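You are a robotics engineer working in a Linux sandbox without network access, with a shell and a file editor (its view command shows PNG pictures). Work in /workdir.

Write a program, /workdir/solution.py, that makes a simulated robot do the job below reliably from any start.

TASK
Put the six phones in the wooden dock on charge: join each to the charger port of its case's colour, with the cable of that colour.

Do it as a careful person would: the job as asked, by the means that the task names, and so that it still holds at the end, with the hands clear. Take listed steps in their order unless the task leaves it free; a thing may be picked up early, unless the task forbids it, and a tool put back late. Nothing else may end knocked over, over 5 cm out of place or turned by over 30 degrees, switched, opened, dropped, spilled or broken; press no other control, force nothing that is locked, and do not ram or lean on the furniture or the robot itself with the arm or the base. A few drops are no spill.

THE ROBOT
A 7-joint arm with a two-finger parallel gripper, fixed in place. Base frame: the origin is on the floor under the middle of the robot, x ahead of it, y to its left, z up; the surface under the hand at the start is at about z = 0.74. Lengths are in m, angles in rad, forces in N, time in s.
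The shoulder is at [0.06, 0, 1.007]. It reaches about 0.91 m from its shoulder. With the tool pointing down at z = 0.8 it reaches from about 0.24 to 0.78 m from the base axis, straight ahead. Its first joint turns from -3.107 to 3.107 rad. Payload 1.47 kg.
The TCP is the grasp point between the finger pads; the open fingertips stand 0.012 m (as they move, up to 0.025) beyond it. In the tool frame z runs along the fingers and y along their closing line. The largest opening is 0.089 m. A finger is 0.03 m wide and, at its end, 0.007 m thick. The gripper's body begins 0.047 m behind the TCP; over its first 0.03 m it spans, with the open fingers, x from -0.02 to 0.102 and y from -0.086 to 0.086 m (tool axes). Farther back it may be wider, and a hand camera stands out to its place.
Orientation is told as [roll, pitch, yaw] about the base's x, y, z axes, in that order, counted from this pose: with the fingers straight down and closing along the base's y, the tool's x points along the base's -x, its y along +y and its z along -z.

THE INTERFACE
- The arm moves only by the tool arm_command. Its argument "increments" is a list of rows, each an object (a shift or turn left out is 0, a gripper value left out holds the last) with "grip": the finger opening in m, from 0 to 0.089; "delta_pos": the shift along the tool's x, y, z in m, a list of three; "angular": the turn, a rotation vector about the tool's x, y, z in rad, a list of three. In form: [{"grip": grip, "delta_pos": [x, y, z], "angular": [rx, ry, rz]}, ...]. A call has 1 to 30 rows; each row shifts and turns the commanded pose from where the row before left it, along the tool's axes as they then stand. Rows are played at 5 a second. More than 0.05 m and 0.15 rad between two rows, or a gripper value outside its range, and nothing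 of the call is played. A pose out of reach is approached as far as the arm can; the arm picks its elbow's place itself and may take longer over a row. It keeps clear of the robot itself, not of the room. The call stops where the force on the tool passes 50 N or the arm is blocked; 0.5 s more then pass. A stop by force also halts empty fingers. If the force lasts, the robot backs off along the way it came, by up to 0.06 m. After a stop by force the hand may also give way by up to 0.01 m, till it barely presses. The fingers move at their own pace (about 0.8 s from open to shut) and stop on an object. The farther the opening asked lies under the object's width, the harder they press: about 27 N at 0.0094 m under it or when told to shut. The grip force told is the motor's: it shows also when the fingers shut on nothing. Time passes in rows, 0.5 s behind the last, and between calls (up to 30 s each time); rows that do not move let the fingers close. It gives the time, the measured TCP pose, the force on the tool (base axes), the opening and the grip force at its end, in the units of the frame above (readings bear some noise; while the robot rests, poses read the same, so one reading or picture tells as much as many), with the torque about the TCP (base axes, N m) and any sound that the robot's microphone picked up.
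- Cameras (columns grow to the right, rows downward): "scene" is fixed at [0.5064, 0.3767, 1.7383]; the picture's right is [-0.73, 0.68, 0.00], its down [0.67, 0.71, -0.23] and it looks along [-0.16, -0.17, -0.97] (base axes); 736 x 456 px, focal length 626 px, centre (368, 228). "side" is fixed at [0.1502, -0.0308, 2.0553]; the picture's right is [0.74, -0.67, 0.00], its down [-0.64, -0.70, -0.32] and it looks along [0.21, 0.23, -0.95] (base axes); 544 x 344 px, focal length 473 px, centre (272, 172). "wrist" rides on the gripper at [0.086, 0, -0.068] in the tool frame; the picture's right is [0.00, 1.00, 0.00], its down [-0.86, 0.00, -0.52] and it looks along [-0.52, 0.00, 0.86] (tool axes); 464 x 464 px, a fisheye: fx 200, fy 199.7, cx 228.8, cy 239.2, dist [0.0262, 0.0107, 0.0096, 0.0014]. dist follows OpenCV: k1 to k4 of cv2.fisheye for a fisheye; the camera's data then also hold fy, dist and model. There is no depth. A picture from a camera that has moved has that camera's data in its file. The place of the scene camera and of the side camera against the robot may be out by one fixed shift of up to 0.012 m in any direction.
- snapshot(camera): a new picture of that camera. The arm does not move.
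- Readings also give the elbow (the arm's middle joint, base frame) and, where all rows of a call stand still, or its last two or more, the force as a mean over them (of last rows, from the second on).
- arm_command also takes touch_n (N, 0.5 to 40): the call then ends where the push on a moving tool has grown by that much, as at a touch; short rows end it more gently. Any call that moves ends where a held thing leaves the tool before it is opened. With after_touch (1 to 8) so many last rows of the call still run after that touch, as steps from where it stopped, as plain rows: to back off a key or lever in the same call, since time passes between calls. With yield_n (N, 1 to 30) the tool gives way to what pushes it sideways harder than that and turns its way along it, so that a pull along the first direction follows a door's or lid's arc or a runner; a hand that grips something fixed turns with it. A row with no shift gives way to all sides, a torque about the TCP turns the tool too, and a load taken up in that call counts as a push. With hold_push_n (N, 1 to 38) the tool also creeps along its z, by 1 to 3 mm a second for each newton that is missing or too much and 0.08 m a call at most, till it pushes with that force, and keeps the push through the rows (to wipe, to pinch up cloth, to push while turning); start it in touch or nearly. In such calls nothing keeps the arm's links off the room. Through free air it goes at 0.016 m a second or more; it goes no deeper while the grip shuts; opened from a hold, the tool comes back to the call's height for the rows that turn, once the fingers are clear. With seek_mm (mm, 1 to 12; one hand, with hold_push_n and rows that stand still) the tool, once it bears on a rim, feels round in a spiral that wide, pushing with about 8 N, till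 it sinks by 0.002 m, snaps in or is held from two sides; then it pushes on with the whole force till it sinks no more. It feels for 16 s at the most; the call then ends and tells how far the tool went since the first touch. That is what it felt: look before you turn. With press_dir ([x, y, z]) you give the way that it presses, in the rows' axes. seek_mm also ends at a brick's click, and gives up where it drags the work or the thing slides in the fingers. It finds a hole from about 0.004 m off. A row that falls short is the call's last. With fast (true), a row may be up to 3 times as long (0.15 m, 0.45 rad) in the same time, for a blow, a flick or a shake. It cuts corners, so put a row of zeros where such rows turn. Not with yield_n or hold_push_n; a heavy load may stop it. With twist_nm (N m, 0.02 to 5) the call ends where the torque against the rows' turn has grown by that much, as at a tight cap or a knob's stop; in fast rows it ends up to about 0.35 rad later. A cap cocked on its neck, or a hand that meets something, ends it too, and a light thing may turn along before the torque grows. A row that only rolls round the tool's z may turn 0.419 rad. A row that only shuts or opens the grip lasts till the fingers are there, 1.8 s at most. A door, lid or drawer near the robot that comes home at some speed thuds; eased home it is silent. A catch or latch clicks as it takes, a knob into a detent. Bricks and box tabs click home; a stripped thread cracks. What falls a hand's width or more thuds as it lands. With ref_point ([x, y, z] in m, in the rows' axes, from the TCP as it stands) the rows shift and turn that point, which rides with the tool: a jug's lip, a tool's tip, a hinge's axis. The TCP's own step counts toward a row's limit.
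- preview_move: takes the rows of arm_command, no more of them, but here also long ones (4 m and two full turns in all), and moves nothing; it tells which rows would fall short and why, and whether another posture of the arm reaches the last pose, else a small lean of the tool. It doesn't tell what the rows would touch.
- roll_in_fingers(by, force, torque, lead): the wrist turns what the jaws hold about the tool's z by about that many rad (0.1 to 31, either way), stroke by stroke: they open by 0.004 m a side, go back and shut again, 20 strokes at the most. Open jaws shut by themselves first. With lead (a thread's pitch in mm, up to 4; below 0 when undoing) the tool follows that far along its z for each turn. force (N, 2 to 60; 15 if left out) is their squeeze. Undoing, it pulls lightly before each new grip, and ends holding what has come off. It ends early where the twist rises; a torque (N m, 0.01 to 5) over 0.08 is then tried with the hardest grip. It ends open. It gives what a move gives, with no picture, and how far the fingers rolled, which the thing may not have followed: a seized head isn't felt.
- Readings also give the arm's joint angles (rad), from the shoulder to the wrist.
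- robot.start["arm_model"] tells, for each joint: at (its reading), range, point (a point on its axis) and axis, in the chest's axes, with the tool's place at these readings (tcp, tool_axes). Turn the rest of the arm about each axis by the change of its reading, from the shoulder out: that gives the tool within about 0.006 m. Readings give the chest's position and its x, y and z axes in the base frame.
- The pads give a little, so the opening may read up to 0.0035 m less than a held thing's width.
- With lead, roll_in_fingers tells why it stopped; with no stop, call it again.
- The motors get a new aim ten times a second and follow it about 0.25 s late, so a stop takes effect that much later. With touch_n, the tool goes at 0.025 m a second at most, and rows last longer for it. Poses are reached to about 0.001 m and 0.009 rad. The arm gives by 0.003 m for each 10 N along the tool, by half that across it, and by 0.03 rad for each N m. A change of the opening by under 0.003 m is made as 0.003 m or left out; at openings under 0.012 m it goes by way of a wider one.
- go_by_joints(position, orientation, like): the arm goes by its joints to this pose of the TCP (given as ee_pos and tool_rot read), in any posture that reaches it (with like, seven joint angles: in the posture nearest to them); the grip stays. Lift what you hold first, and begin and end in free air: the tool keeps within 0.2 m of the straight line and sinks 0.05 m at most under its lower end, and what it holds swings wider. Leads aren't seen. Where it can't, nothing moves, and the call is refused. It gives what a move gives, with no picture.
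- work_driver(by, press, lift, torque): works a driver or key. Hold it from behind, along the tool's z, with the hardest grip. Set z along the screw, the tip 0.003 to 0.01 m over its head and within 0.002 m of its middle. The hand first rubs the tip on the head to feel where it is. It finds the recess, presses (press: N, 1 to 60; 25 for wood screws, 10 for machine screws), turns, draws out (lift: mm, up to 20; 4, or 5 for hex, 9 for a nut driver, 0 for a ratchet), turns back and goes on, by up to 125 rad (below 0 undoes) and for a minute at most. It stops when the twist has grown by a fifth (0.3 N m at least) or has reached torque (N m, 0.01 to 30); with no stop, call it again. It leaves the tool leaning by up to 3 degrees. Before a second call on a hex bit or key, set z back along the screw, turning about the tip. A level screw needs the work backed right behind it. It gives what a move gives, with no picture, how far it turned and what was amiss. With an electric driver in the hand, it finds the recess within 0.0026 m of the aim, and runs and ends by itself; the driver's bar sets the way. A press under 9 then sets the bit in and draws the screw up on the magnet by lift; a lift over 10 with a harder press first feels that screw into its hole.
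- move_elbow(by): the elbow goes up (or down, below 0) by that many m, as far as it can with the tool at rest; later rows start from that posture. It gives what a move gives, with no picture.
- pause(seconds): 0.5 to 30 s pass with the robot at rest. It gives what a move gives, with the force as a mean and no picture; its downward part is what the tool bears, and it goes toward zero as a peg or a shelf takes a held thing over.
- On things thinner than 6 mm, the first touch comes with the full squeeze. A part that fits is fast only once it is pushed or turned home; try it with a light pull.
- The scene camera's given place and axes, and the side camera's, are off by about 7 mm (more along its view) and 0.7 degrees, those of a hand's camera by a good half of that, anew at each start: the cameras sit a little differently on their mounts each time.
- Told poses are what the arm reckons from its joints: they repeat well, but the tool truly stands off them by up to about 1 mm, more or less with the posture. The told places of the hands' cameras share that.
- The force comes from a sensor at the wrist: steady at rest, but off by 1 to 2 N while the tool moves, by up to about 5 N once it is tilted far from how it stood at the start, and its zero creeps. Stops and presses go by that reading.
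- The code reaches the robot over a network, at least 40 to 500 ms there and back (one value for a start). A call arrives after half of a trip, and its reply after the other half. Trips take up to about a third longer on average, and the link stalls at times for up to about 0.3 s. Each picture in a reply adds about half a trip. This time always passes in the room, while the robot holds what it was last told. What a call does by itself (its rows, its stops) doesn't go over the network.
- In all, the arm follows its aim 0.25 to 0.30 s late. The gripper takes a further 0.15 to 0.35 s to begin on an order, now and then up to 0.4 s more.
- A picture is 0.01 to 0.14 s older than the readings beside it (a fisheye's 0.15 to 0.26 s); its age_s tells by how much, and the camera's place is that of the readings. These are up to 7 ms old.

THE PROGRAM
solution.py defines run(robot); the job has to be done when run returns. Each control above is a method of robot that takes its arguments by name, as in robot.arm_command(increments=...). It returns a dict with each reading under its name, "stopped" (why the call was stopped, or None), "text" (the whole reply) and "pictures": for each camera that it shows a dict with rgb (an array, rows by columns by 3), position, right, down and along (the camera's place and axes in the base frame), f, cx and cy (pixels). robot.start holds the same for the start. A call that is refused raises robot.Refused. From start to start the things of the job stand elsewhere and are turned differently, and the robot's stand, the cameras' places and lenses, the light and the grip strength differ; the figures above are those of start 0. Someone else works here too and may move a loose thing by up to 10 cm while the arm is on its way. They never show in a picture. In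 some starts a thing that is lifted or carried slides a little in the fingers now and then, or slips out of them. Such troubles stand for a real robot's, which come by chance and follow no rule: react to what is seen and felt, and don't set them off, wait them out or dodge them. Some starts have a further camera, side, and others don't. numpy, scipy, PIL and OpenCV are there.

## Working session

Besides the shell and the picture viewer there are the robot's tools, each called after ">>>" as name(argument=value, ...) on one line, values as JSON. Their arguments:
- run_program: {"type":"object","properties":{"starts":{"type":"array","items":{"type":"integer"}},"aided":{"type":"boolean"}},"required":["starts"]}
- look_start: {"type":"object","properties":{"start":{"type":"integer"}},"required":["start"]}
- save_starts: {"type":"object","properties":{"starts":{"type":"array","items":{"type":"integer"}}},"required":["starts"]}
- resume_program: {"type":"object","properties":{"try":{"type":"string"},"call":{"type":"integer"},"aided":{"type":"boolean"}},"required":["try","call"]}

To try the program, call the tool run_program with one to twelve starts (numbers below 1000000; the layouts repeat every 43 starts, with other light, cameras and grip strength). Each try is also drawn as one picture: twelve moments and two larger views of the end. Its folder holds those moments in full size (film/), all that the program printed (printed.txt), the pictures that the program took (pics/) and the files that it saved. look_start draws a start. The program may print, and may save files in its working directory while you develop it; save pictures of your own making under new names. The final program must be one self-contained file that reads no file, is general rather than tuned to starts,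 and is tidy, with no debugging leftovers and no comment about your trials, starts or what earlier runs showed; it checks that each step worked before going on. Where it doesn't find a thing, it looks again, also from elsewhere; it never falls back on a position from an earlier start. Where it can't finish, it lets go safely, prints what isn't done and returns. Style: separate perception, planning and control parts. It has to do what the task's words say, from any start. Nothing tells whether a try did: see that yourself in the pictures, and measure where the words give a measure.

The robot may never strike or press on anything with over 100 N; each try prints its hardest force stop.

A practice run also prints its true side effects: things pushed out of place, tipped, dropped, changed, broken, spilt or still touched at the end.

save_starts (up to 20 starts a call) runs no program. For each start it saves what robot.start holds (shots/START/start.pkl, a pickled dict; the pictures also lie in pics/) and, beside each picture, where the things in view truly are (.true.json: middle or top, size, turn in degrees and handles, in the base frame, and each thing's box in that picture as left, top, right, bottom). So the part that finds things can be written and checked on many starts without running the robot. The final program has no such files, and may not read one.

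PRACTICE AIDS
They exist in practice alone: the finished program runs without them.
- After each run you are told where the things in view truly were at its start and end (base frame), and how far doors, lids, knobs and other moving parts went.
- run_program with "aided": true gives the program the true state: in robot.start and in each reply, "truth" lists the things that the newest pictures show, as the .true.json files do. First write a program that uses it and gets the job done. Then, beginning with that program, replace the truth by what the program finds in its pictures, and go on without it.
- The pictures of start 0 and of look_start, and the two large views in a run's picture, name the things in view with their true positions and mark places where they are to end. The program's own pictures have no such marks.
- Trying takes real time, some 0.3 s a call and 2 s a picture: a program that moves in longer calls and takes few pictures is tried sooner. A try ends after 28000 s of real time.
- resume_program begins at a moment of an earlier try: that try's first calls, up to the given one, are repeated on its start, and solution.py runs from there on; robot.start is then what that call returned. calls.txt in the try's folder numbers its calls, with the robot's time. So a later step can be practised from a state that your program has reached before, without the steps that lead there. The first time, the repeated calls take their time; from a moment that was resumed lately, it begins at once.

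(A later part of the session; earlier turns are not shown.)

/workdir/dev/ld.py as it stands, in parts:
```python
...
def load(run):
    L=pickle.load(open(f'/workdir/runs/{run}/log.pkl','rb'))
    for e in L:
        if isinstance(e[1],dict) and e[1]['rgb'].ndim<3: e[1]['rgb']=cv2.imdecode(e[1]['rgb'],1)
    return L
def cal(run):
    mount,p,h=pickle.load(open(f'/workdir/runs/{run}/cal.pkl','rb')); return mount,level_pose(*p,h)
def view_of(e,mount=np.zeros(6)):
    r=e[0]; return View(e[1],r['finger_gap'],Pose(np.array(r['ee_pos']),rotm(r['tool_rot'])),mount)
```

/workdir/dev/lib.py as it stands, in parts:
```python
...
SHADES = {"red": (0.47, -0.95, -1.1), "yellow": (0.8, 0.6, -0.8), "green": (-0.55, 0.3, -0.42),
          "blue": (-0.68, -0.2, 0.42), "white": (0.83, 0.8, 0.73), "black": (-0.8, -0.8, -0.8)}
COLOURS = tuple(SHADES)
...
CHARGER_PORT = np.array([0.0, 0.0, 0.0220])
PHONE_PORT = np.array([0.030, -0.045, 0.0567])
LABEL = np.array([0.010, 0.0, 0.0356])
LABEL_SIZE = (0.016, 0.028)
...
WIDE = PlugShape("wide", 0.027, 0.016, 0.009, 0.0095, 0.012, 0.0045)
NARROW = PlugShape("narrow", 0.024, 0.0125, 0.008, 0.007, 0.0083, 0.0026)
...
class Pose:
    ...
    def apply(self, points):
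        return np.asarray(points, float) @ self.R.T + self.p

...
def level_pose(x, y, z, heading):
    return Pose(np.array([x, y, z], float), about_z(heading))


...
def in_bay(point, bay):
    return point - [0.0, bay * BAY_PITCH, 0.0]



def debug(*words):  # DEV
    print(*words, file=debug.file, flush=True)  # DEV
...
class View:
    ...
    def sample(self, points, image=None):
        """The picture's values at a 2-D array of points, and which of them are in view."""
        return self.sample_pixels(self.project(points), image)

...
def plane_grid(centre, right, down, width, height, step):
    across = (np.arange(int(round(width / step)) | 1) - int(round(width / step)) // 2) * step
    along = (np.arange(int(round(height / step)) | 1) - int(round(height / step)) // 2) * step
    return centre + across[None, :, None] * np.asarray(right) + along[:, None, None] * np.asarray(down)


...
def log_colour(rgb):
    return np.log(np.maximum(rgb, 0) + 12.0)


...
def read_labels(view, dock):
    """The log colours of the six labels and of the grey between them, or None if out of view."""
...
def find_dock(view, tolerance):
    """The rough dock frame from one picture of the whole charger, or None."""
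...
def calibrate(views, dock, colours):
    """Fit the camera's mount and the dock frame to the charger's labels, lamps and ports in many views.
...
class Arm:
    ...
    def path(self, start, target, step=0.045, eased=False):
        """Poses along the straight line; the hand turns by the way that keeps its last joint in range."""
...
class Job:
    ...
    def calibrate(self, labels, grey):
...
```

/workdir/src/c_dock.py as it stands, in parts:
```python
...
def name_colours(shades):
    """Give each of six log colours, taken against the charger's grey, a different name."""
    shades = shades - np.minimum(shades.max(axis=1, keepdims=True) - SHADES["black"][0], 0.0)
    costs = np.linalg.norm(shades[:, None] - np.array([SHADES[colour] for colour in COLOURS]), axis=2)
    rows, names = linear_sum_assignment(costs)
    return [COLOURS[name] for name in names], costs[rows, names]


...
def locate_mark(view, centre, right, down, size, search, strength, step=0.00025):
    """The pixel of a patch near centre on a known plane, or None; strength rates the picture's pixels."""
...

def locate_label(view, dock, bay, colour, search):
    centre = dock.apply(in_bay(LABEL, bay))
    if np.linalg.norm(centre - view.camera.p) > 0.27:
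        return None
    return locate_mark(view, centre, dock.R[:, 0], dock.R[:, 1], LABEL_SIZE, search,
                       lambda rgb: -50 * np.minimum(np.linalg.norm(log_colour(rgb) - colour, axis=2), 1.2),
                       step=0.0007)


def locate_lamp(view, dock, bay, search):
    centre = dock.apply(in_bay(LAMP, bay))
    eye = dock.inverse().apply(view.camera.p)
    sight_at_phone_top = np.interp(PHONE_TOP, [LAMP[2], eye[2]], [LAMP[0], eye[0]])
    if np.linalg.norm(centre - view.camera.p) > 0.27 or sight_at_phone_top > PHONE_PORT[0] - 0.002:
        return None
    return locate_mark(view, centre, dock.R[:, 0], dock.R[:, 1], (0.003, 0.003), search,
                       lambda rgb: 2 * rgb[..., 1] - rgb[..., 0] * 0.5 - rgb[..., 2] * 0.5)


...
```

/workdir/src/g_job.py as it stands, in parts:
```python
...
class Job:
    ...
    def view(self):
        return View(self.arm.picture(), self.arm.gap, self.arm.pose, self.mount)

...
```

```bash
cd /workdir; cat src/f_arm.py; cat dev/wrap.py; cat dev/build.sh
```

```text
# ======================================================================================
# Control: the arm
# ======================================================================================

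TOOL_AT_REST = np.diag([-1.0, 1.0, -1.0])


class Arm:
    """Moves the hand to poses in the base frame, keeping track of the pose last commanded."""

    def __init__(self, robot):
        self.robot = robot
        self.reading = robot.start
        self.aim = self.pose

    @property
    def pose(self):
        turned = Rotation.from_euler("xyz", self.reading["tool_rot"]).as_matrix()
        return Pose(np.array(self.reading["ee_pos"], float), turned @ TOOL_AT_REST)

    @property
    def gap(self):
        return self.reading["finger_gap"]

    @property
    def force(self):
        return np.array(self.reading["contact_force"], float)

    def heard(self, sound):
        return any("heard" in line and sound in line for line in self.reading["text"].splitlines())

    def picture(self):
        return self.robot.snapshot(camera="wrist")["pictures"]["wrist"]

    def unfold(self, target):
        """Go to a pose by the joints, into a posture with the elbow up and the wrist untwisted."""
        bearing = np.arctan2(*(target.p - SHOULDER)[1::-1])
        posture = [bearing, 0.0, 0.0, 1.9, 0.0, 1.2, wrap(bearing - target.heading)]
        angles = Rotation.from_matrix(target.R @ TOOL_AT_REST).as_euler("xyz")
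        try:
            self.reading = self.robot.go_by_joints(position=target.p.tolist(), orientation=angles.tolist(),
                                                   like=[float(angle) for angle in posture])
            self.aim = self.pose if self.reading["stopped"] else target
        except self.robot.Refused:
            self.move(target, rest=2)

    def play(self, poses, rest=0, grip=None, **options):
        """Go through the poses, one a row. Returns False where the arm was stopped on the way."""
        poses = list(poses)
        poses += [poses[-1] if poses else self.aim] * rest
        for first in range(0, len(poses), 30):
            rows = []
            for pose in poses[first:first + 30]:
                step, self.aim = self.aim.inverse() @ pose, pose
                rows.append({"delta_pos": step.p.tolist(), "angular": turn_vector(step.R).tolist()})
            if grip is not None:
                rows[0]["grip"] = float(grip)
            self.reading = self.robot.arm_command(increments=rows, **options)
            if self.reading["stopped"] or "hold_push_n" in options:
                self.aim = self.pose
                return not self.reading["stopped"]
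        return True

    def path(self, start, target, step=0.045, eased=False):
        """Poses along the straight line; the hand turns by the way that keeps its last joint in range."""
        bearings = [np.arctan2(*(pose.p - SHOULDER)[1::-1]) for pose in (start, target)]
        headings = [bearing + wrap(pose.heading - bearing) for bearing, pose in zip(bearings, (start, target))]
        swing = headings[1] - headings[0]
        lean = turn_vector(start.R.T @ about_z(-swing) @ target.R)
        length = max(np.linalg.norm(target.p - start.p) / step, (abs(swing) + np.linalg.norm(lean)) / 0.14, 1e-6)
        shares = np.linspace(0.0, 1.0, 1 + int(np.ceil(max(2 * length, 5) if eased else length)))[1:]
        if eased:
            shares -= np.sin(2 * np.pi * shares) / (2 * np.pi)
        return [Pose(start.p + share * (target.p - start.p), about_z(share * swing) @ start.R @ turn(share * lean))
                for share in shares]

    def move(self, *targets, step=0.045, eased=False, **options):
        legs = [self.path(start, target, step, eased) for start, target in zip((self.aim,) + targets, targets)]
        return self.play(itertools.chain(*legs), **options)

    def settle(self, target, **options):
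        """Move through free air, and then take out what error the readings show."""
        moved = self.move(target, rest=2, **options)
        for _ in range(2):
            error = target.inverse() @ self.pose
            if not moved or (np.linalg.norm(error.p) < 0.0008 and np.linalg.norm(turn_vector(error.R)) < 0.012):
                break
            self.aim = self.pose
            moved = self.move(target, rest=2)
        return moved

        self.reading = self.robot.arm_command(increments=[{"grip": float(opening)}])

    def rise(self, height, **options):
        """Straight up to a height, unless the hand is there already."""
        if self.aim.p[2] < height - 0.002:
            self.move(leaned(self.aim.shifted([0.0, 0.0, height - self.aim.p[2]])), **options)

# ---- development proxy
import pickle as _pk, time as _tm
class _Proxy:
    SKIP=('t','ee_pos','tool_rot','contact_force','ft_torque','finger_gap','gripper_force','joint angles','elbow','chest position','chest axes',"joints allow a turn about the tool's z of")
    def __init__(s,r): s.r=r; s.start=r.start; s.Refused=r.Refused; s.n=0; s.pics=[]; s.last=r.start; s.job=None
    def __getattr__(s,name):
        def call(**k):
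            import inspect as _i
            who='/'.join(f.function for f in _i.stack(0)[1:7][::-1] if f.function not in ('play','move','view','picture','work','run','perform','<listcomp>','_run','view_from','<module>','_run_code','_run_module_as_main'))
            l=getattr(s.r,name)(**k); s.n+=1; d=s.job and s.job.dock
            if name=='snapshot':
                pic=dict(l['pictures'][k['camera']]); pic['rgb']=cv2.imencode('.png',pic['rgb'])[1]
                s.pics.append(({q:s.last[q] for q in ('ee_pos','tool_rot','finger_gap')},pic,l.get('truth'),k['camera'],who))
                debug(f'#{s.n} pic{len(s.pics)-1} {who}'); return l
            s.last=l; p=np.array(l['ee_pos']); F=np.array(l['contact_force'])
            if d: p=d.inverse().apply(p); F=F@d.R
            ex=[x[:150] for x in l['text'].split('\n') if x.split(':')[0] not in s.SKIP+('stops so far',) and 'mean' not in x]
            debug(f"#{s.n} {who} n{len(k.get('increments',[]))} t{l['t']} p{(p*1000).round(1).tolist()} F{F.round(1).tolist()} g{l['finger_gap']} j{l['joint angles'][2]}",ex or '')
            return l
        return call
_run=run
_Job=Job
def run(robot):
    global Job
    np.set_printoptions(linewidth=250,suppress=True)
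    debug.file=open('log.txt','w'); P=_Proxy(robot)
    class Job(_Job):
        def __init__(s,r): super().__init__(r); P.job=s
    try: (globals().get('experiment') or _run)(P)
    finally:
        _pk.dump(P.pics,open('log.pkl','wb')); j=P.job
        if j and j.dock: _pk.dump((j.mount,j.dock.p,j.dock.heading),open('cal.pkl','wb'))
#!/bin/bash
# usage: build.sh [extra dev files]
cd /workdir; cat src/[a-z]_*.py > dev/lib.py; cat dev/lib.py "$@" > solution.py
```

```bash
cd /workdir; cat src/g_job.py
```

```text
# ======================================================================================
# Control: the job
# ======================================================================================

TRAVEL_HEIGHT = 0.11
HANG_HEIGHT = 0.265
CARRY_HEIGHT = 0.335
HANG_AHEAD = np.array([0.042, -0.004])
PROBES = [(0.0, z) for z in (0.0, 0.0018, 0.0036, -0.0018, 0.0054, 0.0072, -0.0036)] + [(0.0015, 0.0), (-0.0015, 0.0)]
PUSH_STAGE = 0.0025
PUSH_LIMIT = 26.0
RIM_FORCE = 11.0
SIDE_GIVE = 0.0002


@dataclass
class Hold:
    """A plug in the fingers: the hand's pose in its frame, and the opening that it was taken with."""
    plug: Plug
    grip: Pose
    gap: float


class Job:
    def __init__(self, robot):
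        self.arm = Arm(robot)
        self.mount = np.zeros(6)
        self.dock = None
        self.mat = None
        self.ports = {}
        self.records = {colour: Record() for colour in COLOURS}

    # ---------------------------------------------------------------- looking

    def view(self):
        return View(self.arm.picture(), self.arm.gap, self.arm.pose, self.mount)

    def view_from(self, hand, grip=None):
        self.arm.move(leaned(self.dock @ hand), rest=3, grip=grip)
        return self.view()

    def locate_dock(self):
        """Find the charger from high up, then calibrate the camera on it from close by."""
        for bearing, radius, heading in ((0.25, 0.38, 0.4), (0.6, 0.42, 0.8), (-0.2, 0.4, 0.0), (0.2, 0.5, 0.4),
                                         (1.1, 0.42, 1.2), (-0.7, 0.42, -0.7)):
            self.arm.unfold(hand_pose(*(SHOULDER[:2] + radius * unit(bearing)), TABLE_Z + 0.29, heading, 0.3))
            self.dock = find_dock(self.view(), 0.9)
            if self.dock is None or not within_reach(self.dock @ hand_pose(-0.12, -0.225, 0.25, 0.0, 0.3)):
                continue
            overview = self.view_from(hand_pose(-0.12, -0.225, 0.25, 0.0, 0.3))
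            self.dock = find_dock(overview, 0.7)
            if self.dock is not None and self.calibrate(*read_labels(overview, self.dock)):
                return True
        return False

    def calibrate(self, labels, grey):
        stations = ([(-0.07, y, 0.095, 1.9, 0.0) for y in (-0.42, -0.24, -0.06)]
                    + [(-0.07, y, 0.095, 0.0, 0.45) for y in (-0.09, -0.4)]
                    + [(-0.07, y, 0.095, -1.9, 0.0) for y in (-0.41, -0.23, -0.05)])
        views = [self.view_from(hand_pose(*station), grip=0.02) for station in stations]
        result = calibrate(views, self.dock, labels)
        if result is None:
            return False
        self.mount, dock = result
        self.dock = level_pose(*dock.p[:2], TABLE_Z, dock.heading)
        label_names = name_colours(labels - grey)[0]
        case_names = case_colours(views, dock, label_names)
        for colour in COLOURS:
            self.ports[colour, WIDE] = in_bay(CHARGER_PORT, label_names.index(colour))
            self.ports[colour, NARROW] = in_bay(PHONE_PORT, case_names.index(colour))
        return True

    def ports_in_use(self, colour):
        return {shape: self.ports[colour, shape] for shape in self.records[colour].seated}

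    def survey(self):
        self.arm.rise(TABLE_Z + TRAVEL_HEIGHT)
        stops = [0.0, -0.175, -0.35, -0.525]
        if self.dock.inverse().apply(self.arm.aim.p)[1] < stops[1] - 0.09:
            stops.reverse()
        self.arm.move(leaned(self.dock @ hand_pose(-0.18, stops[0], 0.15)), grip=0.089)
        self.arm.unfold(self.arm.aim)
        sights = [Sight(self.view_from(hand_pose(-0.18, y, 0.15)), self.dock) for y in stops]
        if self.mat is None:
            self.mat = find_mat(sights)
        return read_table(sights, self.mat, {colour: self.ports_in_use(colour) for colour in COLOURS})

    def inspect(self, colour, shape, places):
        """Measure a plug in two close views of each place where it may lie. None unless it is found lying flat."""
        seated = self.ports_in_use(colour)
        for place in places:
            self.arm.rise(TABLE_Z + TRAVEL_HEIGHT - 0.025)
            sights = [Sight(self.view_from(hand_pose(min(place[0], -0.045) - 0.075, place[1] + side, 0.085), grip=0.026), self.dock)
                      for side in (0.05, -0.05)]
            found = find_plugs(near(table_map(sights, self.mat), place, 0.075), colour, seated)
            guess = min(found.values(), key=lambda plug: np.linalg.norm(plug.xy - place), default=None)
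            if guess is None:
                debug("no plug")  # DEV
                continue
            plug = measure_plug(sights, guess, [kind for kind in SHAPES if kind not in seated])
            debug("plug", colour, plug.shape.name, (plug.pose.p * 1000).round(1), "h %.0f p %.0f r %.0f" % tuple(np.degrees([plug.pose.heading, plug.pitch, plug.roll])), round(plug.score, 2))  # DEV
            if plug.shape is shape:
                return Plug(colour, shape, resting_pose(plug)) if plug.score > 0.7 and abs(plug.roll) < 0.7 else None
        return None

    # ---------------------------------------------------------------- handling plugs

    def seat_of(self, colour, shape):
        return level_pose(*self.ports[colour, shape] - [shape.length / 2, 0.0, 0.0], 0.0)

    def shifted(self, hand, x=0.0, y=0.0, z=0.0):
        """A pose of the hand, shifted along the dock's axes."""
        return hand.shifted(self.dock.R @ [x, y, z])

    def holding(self, hold):
        return abs(self.arm.gap - hold.gap) < 0.002

    def take(self, plug, goals):
        """Grip a plug by its sides. None, with the hand open and up, where that fails."""
        arm, shape = self.arm, plug.shape
        grip, taking = plan_grip(shape, self.dock @ plug.pose, [self.dock @ goal for goal in goals])
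        debug("grip", (grip.p * 1000).round(1), turn_vector(grip.R.T @ hand_pose(0, 0, 0).R).round(2), taking.R[:, 2].round(2))  # DEV
        arm.rise(taking.p[2] + 0.075)
        arm.move(taking.shifted([0, 0, 0.075]), grip=shape.width + 0.009)
        arm.move(taking.shifted([0, 0, 0.06]), rest=2)
        if plug_shown(Sight(self.view(), self.dock), plug) > 0.4:
            arm.settle(taking.shifted([0, 0, 0.03]))
            arm.move(taking.shifted([0, 0, 0.008]), step=0.005, touch_n=5.0)
            arm.move(taking, step=0.002, touch_n=5.0, rest=1)
            short = arm.pose.p[2] - taking.p[2]
            if short < 0.0025:
                arm.set_grip(0.0)
                debug("grip force", arm.reading["gripper_force"])  # DEV
                if not arm.reading["stopped"] and abs(arm.gap - shape.width) < 0.0014:
                    return Hold(plug, grip.shifted([0, 0, short]), arm.gap)
        debug("take failed", arm.gap)  # DEV
        self.let_go(shape.width)
        return None

    def let_go(self, width):
        self.arm.set_grip(max(width, min(self.arm.gap, width + 0.005)) + 0.008)
        self.arm.rise(self.arm.aim.p[2] + 0.02, step=0.01)
        self.arm.rise(TABLE_Z + TRAVEL_HEIGHT)

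    def hand_at(self, hold, x, y, z, heading=0.0):
        """The hand's pose that puts a held plug at a place, pitched up where the reach demands it."""
        for raised in np.arange(0.0, 0.9, 0.03):
            hand = self.dock @ Pose(np.array([x, y, z]), about_z(heading) @ turn([0.0, -raised, 0.0])) @ hold.grip
            if within_reach(hand):
                return hand
        return leaned(self.dock @ level_pose(x, y, z, heading) @ hold.grip)

    def carry(self, hold, place):
        """Lift a cable clear by a plug, and lower it so that the other plug comes to lie beside place."""
        arm, plug = self.arm, hold.plug
        heading = plug.pose.heading
        over = np.clip(plug.xy + 0.04 * unit(heading), [-0.2, -np.inf], [-0.07, np.inf])
        above = place + HANG_AHEAD
        return (arm.move(self.shifted(arm.aim, x=-0.006, z=0.025), step=0.0125)
                and arm.move(self.hand_at(hold, *over, CARRY_HEIGHT, heading), eased=True, step=0.04)
                and arm.move(self.hand_at(hold, min(above[0], -0.07), above[1], CARRY_HEIGHT), eased=True, step=0.03)
                and arm.move(self.hand_at(hold, *above, HANG_HEIGHT), eased=True, step=0.02, rest=5)
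                and arm.move(self.hand_at(hold, *above, HANG_HEIGHT - 0.035), step=0.008)
                and arm.move(self.hand_at(hold, place[0] - 0.028, place[1], 0.07), step=0.016)
                and self.holding(hold))

    def bring_round(self, hold, place):
        """Bring the plug of a cable whose other end is in to a place, over whatever is plugged in."""
        arm, plug = self.arm, hold.plug
        height = PHONE_PORT[2] + (0.0 if abs(plug.xy[1] - place[1]) < 0.03 else 0.025)
        return (arm.move(self.shifted(arm.aim, x=-0.006, z=0.025), step=0.0125)
                and arm.move(self.hand_at(hold, min(plug.xy[0], -0.035), plug.xy[1], height, plug.pose.heading),
                             self.hand_at(hold, place[0] - 0.05, place[1], height), step=0.02)
                and self.holding(hold))

    def lay_down(self, hold, place):
        """Set a held plug on the table and let go of it."""
        height = hold.plug.shape.height / 2
        self.arm.move(self.hand_at(hold, *place, height + 0.03), step=0.016)
        self.arm.move(self.hand_at(hold, *place, height + 0.0005), step=0.003, touch_n=4.0)
        self.let_go(hold.plug.shape.width)

    def give_up(self, hold):
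        """Lay a plug down in front of the charger if it is still held, and free the hand."""
        if self.holding(hold):
            here = (self.dock.inverse() @ self.arm.pose @ hold.grip.inverse()).p
            place = [min(here[0] - 0.015, -0.04), here[1]]
            self.arm.move(self.hand_at(hold, *place, here[2]), step=0.008)
            self.lay_down(hold, place)
        else:
            self.let_go(hold.plug.shape.width)

    # ---------------------------------------------------------------- pushing plugs home

    def press(self, travel, probing):
        """Push toward the dock in stages, giving way to side forces, and take the load off again.

        Returns "home" at a snap, else "inside" where the hand got on under load, else "stopped" or "free".
        """
        arm, inward = self.arm, self.dock.R[:, 0]
        at_rest, push, gained, outcome = arm.force, 0.0, 0.0, "free"
        for _ in range(round(travel / PUSH_STAGE)):
            before, loaded = arm.pose.p, push > 2.5
            side = arm.force - at_rest + push * inward
            moved = arm.move(arm.aim.shifted(PUSH_STAGE * inward + SIDE_GIVE * side * loaded), step=0.0015, rest=2)
            push = (at_rest - arm.force) @ inward
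            gained += loaded * (arm.pose.p - before) @ inward
            if push > 2.5:
                outcome = "inside" if gained > 0.0012 else "stopped"
            if arm.heard("snap"):
                outcome = "home"
            if outcome == "home" or not moved or push > (RIM_FORCE if probing and outcome == "stopped" else PUSH_LIMIT):
                break
        debug("press", outcome, round(push, 1), round(gained * 1000, 1))  # DEV
        arm.move(arm.pose, step=0.004, rest=1)
        return outcome

    def insert(self, hold):
        """Push a held plug into its port, trying higher and lower where it meets the rim."""
        arm, shape = self.arm, hold.plug.shape
        mouth = self.shifted(self.dock @ self.seat_of(hold.plug.colour, shape) @ hold.grip, x=-shape.tip_length)
        run_up = 0.024 if shape is NARROW else 0.014
        if not (arm.move(self.shifted(mouth, x=-run_up), step=0.02) and arm.settle(self.shifted(mouth, x=-0.004), step=0.004)):
            return "free"
        self.view()  # DEV
        for y, z in PROBES:
            if y or z:
                arm.move(self.shifted(arm.aim, x=-0.005), step=0.003)
                arm.settle(self.shifted(mouth, x=-0.004, y=y, z=z), step=0.004)
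            outcome = self.press(shape.tip_length + 0.019, probing=True) if self.holding(hold) else "free"
            if outcome != "stopped":
                break
        return outcome

    def behind(self, colour, shape):
        """The hand's pose with the front of its fingers on the rear of a seated plug."""
        seat = self.dock @ self.seat_of(colour, shape)
        return self.shifted(seat @ plan_grip(shape, seat, [seat])[0], x=FINGER_SETBACK - shape.length, z=0.0015)

    def shove(self, colour, shape, back):
        """With the fingers round its cord, push a plug that sticks in its port from behind. True once it is home."""
        arm, goal = self.arm, self.behind(colour, shape)
        arm.settle(self.shifted(goal, x=-back), step=0.008)
        arm.set_grip(0.008)
        arm.play([], rest=2)
        outcome = self.press(back + 0.015, probing=False)
        depth = (arm.pose.p - goal.p) @ self.dock.R[:, 0]
        debug("shove", outcome, round(depth * 1000, 1))  # DEV
        arm.move(self.shifted(arm.aim, x=-0.004), step=0.004)
        self.let_go(0.01)
        return outcome == "home" or (outcome != "free" and -0.002 < depth < 0.003)

    def plug_in(self, hold):
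        """Push a held plug home and let go of it; one that finds no way in is laid down for another try."""
        colour, shape = hold.plug.colour, hold.plug.shape
        outcome = self.insert(hold)
        if outcome == "home":
            self.let_go(shape.width)
        elif outcome == "inside":
            self.arm.set_grip(shape.width + 0.008)
            outcome = "home" if self.shove(colour, shape, shape.tip_length + 0.004) else outcome
        else:
            self.give_up(hold)
        if outcome == "home":
            self.records[colour].seated.add(shape)
        return outcome == "home"

    # ---------------------------------------------------------------- the steps

    def move_cable(self, hold, place):
        """Bring a held plug close to a place, with the rest of its cable laid out where that is loose."""
        record = self.records[hold.plug.colour]
        if record.seated:
            arrived = self.bring_round(hold, place)
        else:
            record.moves += 1
            record.faults.clear()
            arrived = self.carry(hold, place)
        if not arrived:
            self.give_up(hold)
        return arrived

    def park(self, colour, shape, places, goal):
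        plug = self.inspect(colour, shape, places)
        hold = plug and self.take(plug, [])
        if not (hold and self.move_cable(hold, goal)):
            return False
        self.lay_down(hold, goal)
        return True

    def join(self, colour, shape, places):
        seat = self.seat_of(colour, shape)
        plug = self.inspect(colour, shape, places)
        hold = plug and self.take(plug, [seat])
        return hold and self.move_cable(hold, seat.p[:2]) and self.plug_in(hold)

    def redo(self, colour):
        """Pull a wide plug out, lay its cable out anew and plug it in again."""
        seat = self.seat_of(colour, WIDE)
        hold = self.take(Plug(colour, WIDE, seat), [seat])
        if not hold:
            self.records[colour].moves += 1
            return False
        self.arm.move(self.shifted(self.arm.aim, x=-0.024), step=0.003)
        self.records[colour].seated.clear()
        return self.move_cable(hold, seat.p[:2]) and self.plug_in(hold)

    def perform(self, step, table):
        colour, shape, record = step.colour, step.shape, self.records[step.colour]
        plugs = sorted(table.cables[colour].plugs.values(), key=lambda plug: plug.shape is not shape)
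        places = [plug.xy for plug in plugs]
        if step.kind == "park":
            done = self.park(colour, shape, places, step.place)
        else:
            done = self.join(colour, shape, places) if step.kind == "join" else self.redo(colour)
            if done and NARROW not in record.seated:
                shape = NARROW
                done = self.join(colour, shape, [self.seat_of(colour, WIDE).p[:2] - SPREAD - [0.015, 0.0]])
        if not done:
            record.faults[shape] += 1

    def check_seats(self):
        """Look at every plug that is in, and push on those in doubt. False if one has come out."""
        doubts = []
        self.arm.rise(TABLE_Z + TRAVEL_HEIGHT)
        for colour in sorted(COLOURS, key=lambda colour: self.ports[colour, WIDE][1]):
            view = self.view_from(hand_pose(-0.11, self.ports[colour, WIDE][1] - 0.022, 0.11), grip=0.026)
            for shape in self.records[colour].seated:
                out = drawn_out(view, self.dock @ self.seat_of(colour, shape), colour, shape)
                if out is None or out > 0.003:
                    doubts.append((colour, shape, max(out or 0.0, shape.tip_length) + 0.005))
        all_in = True
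        for colour, shape, back in doubts:
            start = self.shifted(self.behind(colour, shape), x=-back)
            self.arm.move(leaned(start.shifted([0.0, 0.0, TABLE_Z + TRAVEL_HEIGHT - start.p[2]])), grip=0.024)
            self.arm.move(start, step=0.005, touch_n=4.0)
            if not self.shove(colour, shape, back):
                self.records[colour].seated.discard(shape)
                all_in = False
        return all_in

    # ---------------------------------------------------------------- the whole job

    def missing(self):
        return [f"{colour} {shape.name}" for colour in COLOURS for shape in SHAPES if shape not in self.records[colour].seated]

    def work(self):
        """Do the job. Returns what is not done, or None."""
        if not self.locate_dock():
            return "the charger was not found"
        for _ in range(40):
            table = self.survey() if self.missing() else None
            step = table and choose_step(table, self.ports, self.records)
            if step:
                debug("STEP", step.kind, step.colour, step.shape.name, step.place, {c: {s.name: p.xy.round(3).tolist() for s, p in k.plugs.items()} for c, k in table.cables.items() if c == step.colour})  # DEV
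                self.perform(step, table)
            elif self.check_seats():
                break
        return "these plugs are not in: " + ", ".join(self.missing()) if self.missing() else None


def run(robot):
    job = Job(robot)
    trouble = job.work()
    job.arm.rise(TABLE_Z + 0.2)
    print(f"Not done: {trouble}." if trouble else "All six phones are on charge.")
```

```bash
cd /workdir; for f in ld.py sm.py pk.py t10.py t11.py t12.py lg.sh x2.py mont.py; do echo "--- $f"; cat dev/$f; done; ls runs; ls runs/017*; ls runs/017*/* | head -30
```

```text
--- ld.py
import sys,pickle,numpy as np
sys.path.insert(0,'/workdir/dev')
from lib import *
from base import rotm
from mont import mont
def load(run):
    L=pickle.load(open(f'/workdir/runs/{run}/log.pkl','rb'))
    for e in L:
        if isinstance(e[1],dict) and e[1]['rgb'].ndim<3: e[1]['rgb']=cv2.imdecode(e[1]['rgb'],1)
    return L
def cal(run):
    mount,p,h=pickle.load(open(f'/workdir/runs/{run}/cal.pkl','rb')); return mount,level_pose(*p,h)
def view_of(e,mount=np.zeros(6)):
    r=e[0]; return View(e[1],r['finger_gap'],Pose(np.array(r['ee_pos']),rotm(r['tool_rot'])),mount)
--- sm.py
import sys,re
# one line per step
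for run in sys.argv[1:]:
    print('==',run); out=''
    for l in open(f'/workdir/runs/{run}/log.txt'):
        l=l.strip()
        if l.startswith('STEP'): w=l.split(); out+=f'\n{n} {w[1]} {w[2]} {w[3][0]}:'
        elif l.startswith('#'):
            n=l.split()[0]
            if 'left the tool' in l: out+=f' SLIP({n} {l.split()[1].split("/")[-1]})'
            elif 'as much as was asked' in l: out+=f' T({l.split()[1].split("/")[-1]})'
            elif 'passed its limit' in l or 'blocked' in l: out+=f' FORCE({n})'
            elif 'out of reach' in l: out+=' reach'
            m=re.search(r"heard: ([^']*)",l)
            if m and m[1]!='snap': out+=f' <{m[1]}>'
        elif l.startswith('plug '):
            m=re.match(r'plug \w+ (\w)\w+ \[(.*)\] h (\S+) p (\S+) r (\S+) (\S+)',l); p=[round(float(x)) for x in m[2].split()]
            out+=f' | {m[1]}{p} h{m[3]} p{m[4]} r{m[5]} {m[6]}'.replace(', ',',')
        elif l.startswith('press'): w=l.split(); out+=f' {w[1][0].upper()}{float(w[2]):.0f}/{w[3]}'
        elif l.startswith(('take failed','no plug','shove')): out+=' !'+l
        elif l.startswith('seat'):
            w=l.split()
            if float(w[3])>2.5 or float(w[4])<0.8: out+=f' seat({w[1]} {w[2][0]} {w[3]} {w[4]})'
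    print(out.strip())
--- pk.py
# pk.py cols scale crop run:call run:call ...   (first picture at or after a call)
import sys,re,pickle,cv2,numpy as np
from mont import mont
cols,sc,crop=int(sys.argv[1]),float(sys.argv[2]),eval(sys.argv[3]); ims=[]; C={}
for a in sys.argv[4:]:
    run,calls=a.split(':')
    if run not in C: C[run]=pickle.load(open(f'/workdir/runs/{run}/log.pkl','rb'))
    P=[(int(m[1]),int(m[2])) for m in re.finditer(r'#(\d+) pic(\d+)',open(f'/workdir/runs/{run}/log.txt').read())]
    for c in calls.split(','):
        c,_,o=c.partition('+'); j=next(i for i,(n,k) in enumerate(P) if n>=int(c))+int(o or 0); n,k=P[j]
        im=cv2.imdecode(C[run][k][1]['rgb'],1)[:,:,::-1]
        if crop: im=im[crop[1]:crop[3],crop[0]:crop[2]]
        im=cv2.resize(im,None,fx=sc,fy=sc,interpolation=cv2.INTER_CUBIC if sc>1 else cv2.INTER_AREA).copy()
        cv2.putText(im,f'{run[9:]} #{n} {C[run][k][4][-12:]}',(3,16),0,0.5,(255,0,255),1); ims.append(im)
mont(ims,cols,'/workdir/tmp/m.png')
--- t10.py
from ld import *
import lib,time
lib.debug.file=sys.stdout
run=sys.argv[1]; L=load(run); mount,dock=cal(run)
idx=[i for i,e in enumerate(L) if e[4].endswith('survey')][:4]
S=[Sight(view_of(L[i],mount),dock) for i in idx]; mat=find_mat(S)
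ports={}
for b,c in enumerate(COLOURS): ports[c,WIDE]=in_bay(CHARGER_PORT,b); ports[c,NARROW]=in_bay(PHONE_PORT,b)
t=time.time(); T=read_table(S,mat,{c:{} for c in COLOURS}); print(time.time()-t)
print(choose_step(T,ports,{c:Record() for c in COLOURS}),time.time()-t)
--- t11.py
from ld import *
import re,glob
np.set_printoptions(linewidth=200,precision=1,suppress=True)
for s in (0,1,2,4,6,8,9,11,12,13,14):
    run=f'017_start{s}'; L=load(run); mount,dock=cal(run)
    log=open(f'../runs/{run}/log.txt').read().split('\n'); out={}
    for i,l in enumerate(log):
        m=re.match(r'plug (\w+) (\w+)',l)
        if m: col,shape=m[1],m[2]
        if l.startswith('STEP redo'): break
        if l.startswith('press home'):
            p=eval(re.search(r' p(\[.*?\])',log[i+1])[1]); b=COLOURS.index(col)
            out[col,shape]=p[1]+90*b+45*(shape=='narrow')
    print(s,round(dock.heading,1),'W',np.array([out.get((c,'wide'),np.nan) for c in COLOURS]),'N',np.array([out.get((c,'narrow'),np.nan) for c in COLOURS]))
--- t12.py
from t6 import *
np.set_printoptions(linewidth=200,precision=1,suppress=True)
def inhand(run):
    L=load(run); mount,dock=cal(run); out=[]
    for l in open(f'../runs/{run}/log.txt'):
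        m=re.match(r'plug (\w+) (\w+)',l)
        if m: col,shape=m[1],{'wide':WIDE,'narrow':NARROW}[m[2]]
        m=re.match(r'STEP redo (\w+)',l)
        if m: col,shape=m[1],WIDE
        m=re.match(r'grip \[(.*?)\] \[(.*?)\]',l)
        if m: g=hand_pose(*np.array(m[1].split(),float)/1000,0,-float(m[2].split()[1]))
        m=re.match(r'#(\d+) pic(\d+) .*insert',l)
        if m:
            k=int(m[2]); v=view_of(L[k],mount); P=v.hand@g.inverse()
            t=[t for t in L[k][2] or [] if t['name']==f'{col} {shape.name} plug']
            out.append([m[1],col,shape,v,P,t and (P.inverse().apply(t[0]['centre'])*1000,t[0]['tilt']),''])
        if l.startswith('press') and out: out[-1][-1]+=l.split()[1][0]
    return out
if __name__=='__main__':
  for run in sys.argv[1:]:
    for n,col,shape,v,P,t,r in inhand(run):
        if t and (abs(t[0][2])>1.5 or abs(t[1]-90)>2 or r[0]!='h'): print(run,n,col,shape.name,t,r[:9])
--- lg.sh
#!/bin/bash
# brief log: steps, measurements and anything heard or stopped
grep -vE '^(  fits|calibrate|dock cost|cases|parking|plan )' runs/$1/log.txt | grep -E '^[^#]|\[["'"'"']' | sed -E "s/; the commanded pose[^]]*//; s/the force on the tool changed by as much as was asked/TOUCH/; s/stopped in row/row/; s/join_charger/JC/; s/join_phone/JP/; s/the tool went since the first touch/went/; s/ j-?[0-9.]+//; s/ +/ /g" | cut -c1-${2:-170}
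--- x2.py

def experiment(robot):
    job=Job(robot); arm=job.arm
    job.locate_dock(); d=job.dock
    for _ in range(3):
        step=choose_step(job.survey(), job.ports, job.seated, job.setbacks)
        if step.kind=='wide' and step.plug.colour!='blue': break
        job.perform(step)
    colour=step.plug.colour; port=job.ports[colour,WIDE]; debug('COLOUR',colour,round(d.heading,2))
    def tru():
        t=[t for t in robot.r.snapshot(camera='wrist')['truth']+robot.r.snapshot(camera='scene')['truth'] if t['name']==colour+' narrow plug']
        return t and ((d.inverse().apply(t[0]['centre'])-port*[1,1,0])*1000).round().tolist()+[round(float(np.degrees(wrap(np.radians(t[0]['yaw']+90)-d.heading)))),t[0]['tilt']]
    seat=job.seat_of(colour,WIDE)
    hold=job.take(job.inspect(colour,WIDE,step.plug.xy),[seat])
    X=d.R[:,0]; S=d@seat@hold.grip
    here=hold.plug.pose
    V=[(-60,-46,0,0),(-40,-46,0,0),(-28,-40,0,0),(-60,-26,0,0),(-40,-26,0,0),(-40,-40,20,0),(-40,-40,40,0),(-60,-40,30,0),(-40,-12,0,0),(-40,-36,-20,0)]
    for lx,ly,yaw,_ in V:
        yaw=np.radians(yaw); landing=port[:2]+np.array([lx,ly])/1000
        above=landing-about_z(yaw)[:2,:2]@HANG
        arm.move(job.hand_at(hold,*np.clip(here.p[:2]+0.04*unit(here.heading),[-0.2,-9],[-0.05,9]),CARRY_HEIGHT,here.heading),eased=True,step=0.04)
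        arm.move(job.hand_at(hold,min(above[0],-0.07),above[1],CARRY_HEIGHT,yaw),eased=True,step=0.03)
        arm.move(job.hand_at(hold,*above,HANG_HEIGHT,yaw),eased=True,step=0.02,rest=5)
        a=tru()
        arm.move(job.hand_at(hold,*above,HANG_HEIGHT-0.035,yaw),step=0.008)
        end=seat.p[:2]-[0.028,0]
        mid=(above+end)/2
        arm.move(job.hand_at(hold,*mid,0.15,yaw/2),step=0.016); b=tru()
        arm.move(job.hand_at(hold,*end,0.07),step=0.016); c=tru()
        if not job.holding(hold): debug('LOST'); return
        arm.move(S.shifted(-X*0.0235),step=0.02,rest=2); e=tru()
        arm.settle(S.shifted(-X*0.0135),step=0.004)
        arm.move(S.shifted(X*0.001),step=0.002,rest=2); s1=(arm.heard('snap'),((arm.pose.p-S.p)@d.R*1000).round(1).tolist())
        s2=None
        if not s1[0] and s1[1][0]>-7: arm.move(S.shifted(X*0.007),step=0.002,rest=2); s2=(arm.heard('snap'),((arm.pose.p-S.p)@d.R*1000).round(1).tolist())
        f=tru()
        debug('VAR',lx,ly,round(np.degrees(yaw)),'hang',a,'mid',b,'low',c,'pre',e,'END',f,s1,s2)
        arm.move(S.shifted(-X*0.03),step=0.003,rest=1)
        here=seat.shifted([-0.06,0,0])
--- mont.py
import pickle,cv2,numpy as np,sys
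def mont(ims,cols,out):
    ims=list(ims)
    while len(ims)%cols: ims.append(ims[0]*0)
    cv2.imwrite(out,np.vstack([np.hstack(ims[j:j+cols]) for j in range(0,len(ims),cols)]))
if __name__=='__main__':
    L=pickle.load(open(sys.argv[1]+'/log.pkl','rb'))
    idx=eval(sys.argv[2]); cols=int(sys.argv[3]); sc=float(sys.argv[4]) if len(sys.argv)>4 else 1
    crop=eval(sys.argv[5]) if len(sys.argv)>5 else None
    ims=[]
    for i in idx:
        im=L[i][1]['rgb']; im=(cv2.imdecode(im,1) if im.ndim<3 else im)[:,:,::-1]
        if crop: im=im[crop[1]:crop[3],crop[0]:crop[2]]
        im=cv2.resize(im,None,fx=sc,fy=sc,interpolation=cv2.INTER_CUBIC if sc>1 else cv2.INTER_AREA).copy()
        cv2.putText(im,str(i)+' '+str(L[i][4])[-22:],(3,16),0,0.5,(255,0,255),1); ims.append(im)
    mont(ims,cols,'tmp/m.png')
002_start1
005_start1
006_start1
007_start1
008_start1
009_start1
010_start1
011_start0
011_start2
012_start10
012_start3
012_start4
012_start5
012_start6
012_start7
012_start8
012_start9
013_start7
014_start7
015_start10
015_start3
015_start5
016_start1
016_start4
016_start5
016_start6
016_start8
016_start9
017_start0
017_start1
017_start11
017_start12
017_start13
017_start14
017_start15
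017_start2
017_start4
017_start6
017_start8
017_start9
runs/017_start0:
cal.pkl
calls.txt
film
film.png
log.pkl
log.txt
pics
printed.txt
solution.py

runs/017_start1:
cal.pkl
calls.txt
film
film.png
log.pkl
log.txt
pics
printed.txt
solution.py

runs/017_start11:
cal.pkl
calls.txt
film
film.png
log.pkl
log.txt
pics
printed.txt
solution.py

runs/017_start12:
cal.pkl
calls.txt
film
film.png
log.pkl
log.txt
pics
printed.txt
solution.py

runs/017_start13:
cal.pkl
calls.txt
film
film.png
log.pkl
log.txt
pics
printed.txt
solution.py

runs/017_start14:
cal.pkl
calls.txt
film
film.png
log.pkl
log.txt
pics
printed.txt
solution.py

runs/017_start15:
calls.txt
film
film.png
log.pkl
log.txt
pics
printed.txt
solution.py

runs/017_start2:
cal.pkl
calls.txt
film
film.png
log.pkl
log.txt
pics
printed.txt
solution.py

runs/017_start4:
cal.pkl
calls.txt
film
film.png
log.pkl
log.txt
pics
printed.txt
solution.py

runs/017_start6:
cal.pkl
calls.txt
film
film.png
log.pkl
log.txt
pics
printed.txt
solution.py

runs/017_start8:
cal.pkl
calls.txt
film
film.png
log.pkl
log.txt
pics
printed.txt
solution.py

runs/017_start9:
cal.pkl
calls.txt
film
film.png
log.pkl
log.txt
pics
printed.txt
solution.py
runs/017_start0/cal.pkl
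runs/017_start0/calls.txt
runs/017_start0/film.png
runs/017_start0/log.pkl
runs/017_start0/log.txt
runs/017_start0/printed.txt
runs/017_start0/solution.py
runs/017_start1/cal.pkl
runs/017_start1/calls.txt
runs/017_start1/film.png
runs/017_start1/log.pkl
runs/017_start1/log.txt
runs/017_start1/printed.txt
runs/017_start1/solution.py
runs/017_start11/cal.pkl
runs/017_start11/calls.txt
runs/017_start11/film.png
runs/017_start11/log.pkl
runs/017_start11/log.txt
runs/017_start11/printed.txt
runs/017_start11/solution.py
runs/017_start12/cal.pkl
runs/017_start12/calls.txt
runs/017_start12/film.png
runs/017_start12/log.pkl
runs/017_start12/log.txt
runs/017_start12/printed.txt
runs/017_start12/solution.py
runs/017_start13/cal.pkl
runs/017_start13/calls.txt
```

```bash
cd /workdir; bash dev/build.sh dev/wrap.py; cat > dev/t13.py <<'EOF'
from ld import *
import lib,time,glob,os
np.set_printoptions(linewidth=200,precision=4,suppress=True)
runs=sys.argv[1:] or sorted(os.path.basename(r) for r in glob.glob('../runs/01[5-9]*')+glob.glob('../runs/0[2-9][0-9]*'))
for run in runs:
    L=load(run)
    idx=[i for i,e in enumerate(L) if 'calibrate' in e[4]]
    if not idx: continue
    idx=idx[:8]; ov=view_of(L[idx[0]-1]); lib.debug.file=open('/dev/null','w')
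    dock=find_dock(ov,0.7)
    labels,grey=read_labels(ov,dock)
    views=[view_of(L[i]) for i in idx]
    import io; lib.debug.file=f=io.StringIO(); t=time.time()
    r=calibrate(views,dock,labels-grey)
    lines=[l.split()[1:4] for l in f.getvalue().split('\n') if l]
    try: m,d=cal(run); diff=(r[0]-m,(r[1].p-d.p)[:2])
    except Exception as e: diff=None
    print(run,r is not None,[l[0] for l in lines],lines[-1:],diff,round(time.time()-t,1))
EOF
cd dev; python pk.py 5 0.7 None 017_start15:1,1+1,1+2,1+3,1+4,1+5,1+6,1+7,1+8,1+9; head -40 ../runs/017_start15/log.txt | grep -v '^#'
```

```text
dock cost 0.3311951848515121
dock cost 0.2995852082743368
dock cost 0.3133768036401565
dock cost 0.30679334995027996
```

View /workdir/tmp/m.png

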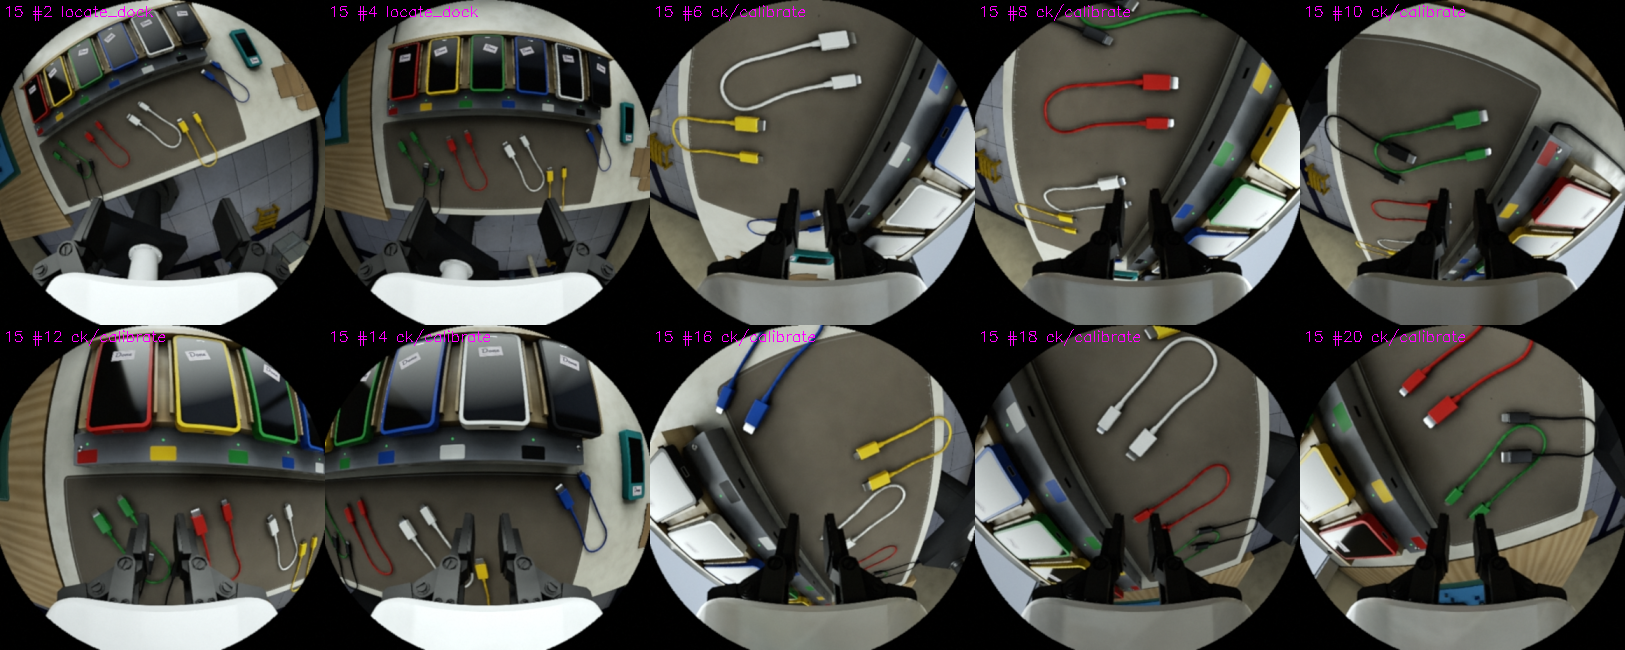

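```bash
cd /workdir; python - <<'EOF'
import re
p='src/c_dock.py'; s=open(p).read()
old=s[s.index('def locate_label'):s.index('def locate_lamp')]
new='''def locate_label(view, dock, bay, colour, search):
    """A label by its hue, or, a white or black one, by how much lighter or darker it is than its ground."""
    centre = dock.apply(in_bay(LABEL, bay))
    if np.linalg.norm(centre - view.camera.p) > 0.27:
        return None
    shade = np.array(SHADES[colour]) - np.mean(SHADES[colour]) * (colour in COLOURS[:4])

    def strength(rgb):
        likeness = log_colour(rgb) @ shade / (shade @ shade)
        return 100 * np.clip(likeness - np.median(likeness), -0.2, 0.6)

    return locate_mark(view, centre, dock.R[:, 0], dock.R[:, 1], LABEL_SIZE, search, strength, step=0.0007)


'''
s=s.replace(old,new); open(p,'w').write(s)
p='src/g_job.py'; s=open(p).read()
s=s.replace('''        result = calibrate(views, self.dock, labels)
''','''        label_names = name_colours(labels - grey)[0]
        result = calibrate(views, self.dock, label_names)
''').replace('''        label_names = name_colours(labels - grey)[0]
        case_names''','''        case_names''')
open(p,'w').write(s)
EOF
sed -i 's/labels-grey)$/name_colours(labels-grey)[0])/; s/calibrate(views,dock,labels-grey)/calibrate(views,dock,name_colours(labels-grey)[0])/' dev/t13.py; bash dev/build.sh dev/wrap.py; cd dev; grep -n calibrate\( t13.py; python t13.py
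```

```text
14:    r=calibrate(views,dock,name_colours(labels-grey)[0])
015_start10 True ['15', '15', '32', '33'] [['33', '[0.21', '0.4']] (array([ 0.    , -0.    , -0.    , -0.0001, -0.    , -0.    ]), array([-0., -0.])) 0.3
015_start3 True ['13', '15', '33', '33'] [['33', '[0.16', '0.3']] (array([ 0.,  0., -0.,  0., -0., -0.]), array([0., 0.])) 0.3
015_start5 True ['13', '14', '29', '29'] [['29', '[0.18', '0.37]']] (array([ 0., -0.,  0., -0., -0.,  0.]), array([0., 0.])) 0.2
016_start1 True ['13', '15', '33', '33'] [['33', '[0.23', '0.37]']] (array([-0.,  0.,  0.,  0.,  0.,  0.]), array([-0., -0.])) 0.2
016_start4 True ['15', '17', '33', '33'] [['33', '[0.19', '0.42]']] (array([-0.,  0.,  0.,  0., -0.,  0.]), array([0., 0.])) 0.2
016_start5 True ['13', '14', '29', '29'] [['29', '[0.21', '0.44]']] (array([ 0.,  0., -0.,  0., -0., -0.]), array([-0., -0.])) 0.3
016_start6 True ['12', '15', '33', '33'] [['33', '[0.17', '0.32]']] (array([ 0., -0., -0., -0.,  0., -0.]), array([ 0., -0.])) 0.3
016_start8 True ['13', '15', '30', '30'] [['30', '[0.15', '0.29]']] (array([ 0., -0.,  0., -0., -0.,  0.]), array([ 0., -0.])) 0.3
017_start0 True ['15', '16', '33', '33'] [['33', '[0.18', '0.39]']] (array([ 0., -0.,  0.,  0., -0., -0.]), array([ 0., -0.])) 0.2
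017_start1 True ['13', '15', '33', '33'] [['33', '[0.17', '0.36]']] (array([-0., -0.,  0.,  0.,  0.,  0.]), array([-0., -0.])) 0.2
017_start11 True ['13', '15', '32', '32'] [['32', '[0.22', '0.32]']] (array([ 0., -0.,  0., -0., -0., -0.]), array([0., 0.])) 0.2
017_start12 True ['13', '14', '31', '31'] [['31', '[0.14', '0.33]']] (array([-0.    ,  0.    ,  0.    ,  0.0001,  0.    ,  0.    ]), array([-0., -0.])) 0.2
017_start13 True ['13', '15', '33', '33'] [['33', '[0.18', '0.31]']] (array([ 0., -0., -0., -0., -0., -0.]), array([-0., -0.])) 0.2
017_start14 True ['13', '15', '33', '33'] [['33', '[0.18', '0.27]']] (array([ 0.,  0.,  0.,  0., -0., -0.]), array([0., 0.])) 0.2
017_start15 True ['14', '14', '31', '31'] [['31', '[0.29', '0.73]']] None 0.2
017_start2 True ['13', '15', '31', '31'] [['31', '[0.21', '0.38]']] (array([-0.,  0., -0.,  0.,  0.,  0.]), array([-0., -0.])) 0.3
017_start4 True ['17', '17', '33', '33'] [['33', '[0.2', '0.4]']] (array([-0., -0., -0., -0.,  0.,  0.]), array([0., 0.])) 0.2
017_start6 True ['12', '15', '33', '33'] [['33', '[0.19', '0.39]']] (array([-0., -0., -0., -0.,  0.,  0.]), array([-0., -0.])) 0.2
017_start8 True ['13', '15', '30', '30'] [['30', '[0.2', '0.36]']] (array([ 0., -0., -0., -0., -0., -0.]), array([0., 0.])) 0.2
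017_start9 True ['14', '15', '31', '31'] [['31', '[0.2', '1.07]']] (array([-0., -0.,  0., -0.,  0., -0.]), array([-0.,  0.])) 0.2
```

```bash
cd /workdir/dev; cat > t14.py <<'EOF'
from ld import *
import lib,glob,os
np.set_printoptions(linewidth=200,precision=2,suppress=True)
rows=[]
for s in (0,2,4,6,8,9,11,13,14):
    run=f'017_start{s}'; L=load(run); mount,dock=cal(run)
    idx=[i for i,e in enumerate(L) if e[4].endswith('check_seats')][:6]
    for shape,port in ((WIDE,CHARGER_PORT),(NARROW,PHONE_PORT)):
        row=[]
        for i,b in zip(idx,range(5,-1,-1)):
            v=view_of(L[i],mount); seat=dock@level_pose(*in_bay(port,b)-[shape.length/2,0,0],0)
            strip=plane_grid(np.array([-0.012,0,shape.height/2-0.001]),[1,0,0],[0,1,0],0.07,0.028,0.0005)
            rgb,seen=v.sample(seat.apply(strip)); im=cv2.resize(np.clip(255*(rgb.clip(0)/255)**0.7,0,255).astype(np.uint8)[:,:,::-1],None,fx=1.0,fy=1.0)
            for x in (-shape.length/2,shape.length/2):
                c=int((x+0.012)/0.0005+70); im[:6,c]=(255,0,255); im[-6:,c]=(255,0,255)
            row.append(im)
        rows.append((s,shape,np.hstack(row)))
A=np.vstack([r[2] for r in rows if r[1] is WIDE]); B=np.vstack([r[2] for r in rows if r[1] is NARROW])
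cv2.imwrite('../tmp/m.png',cv2.resize(np.vstack([A,B]),None,fx=1.5,fy=1.5))
EOF
python t14.py
```

```text
(no output)
```

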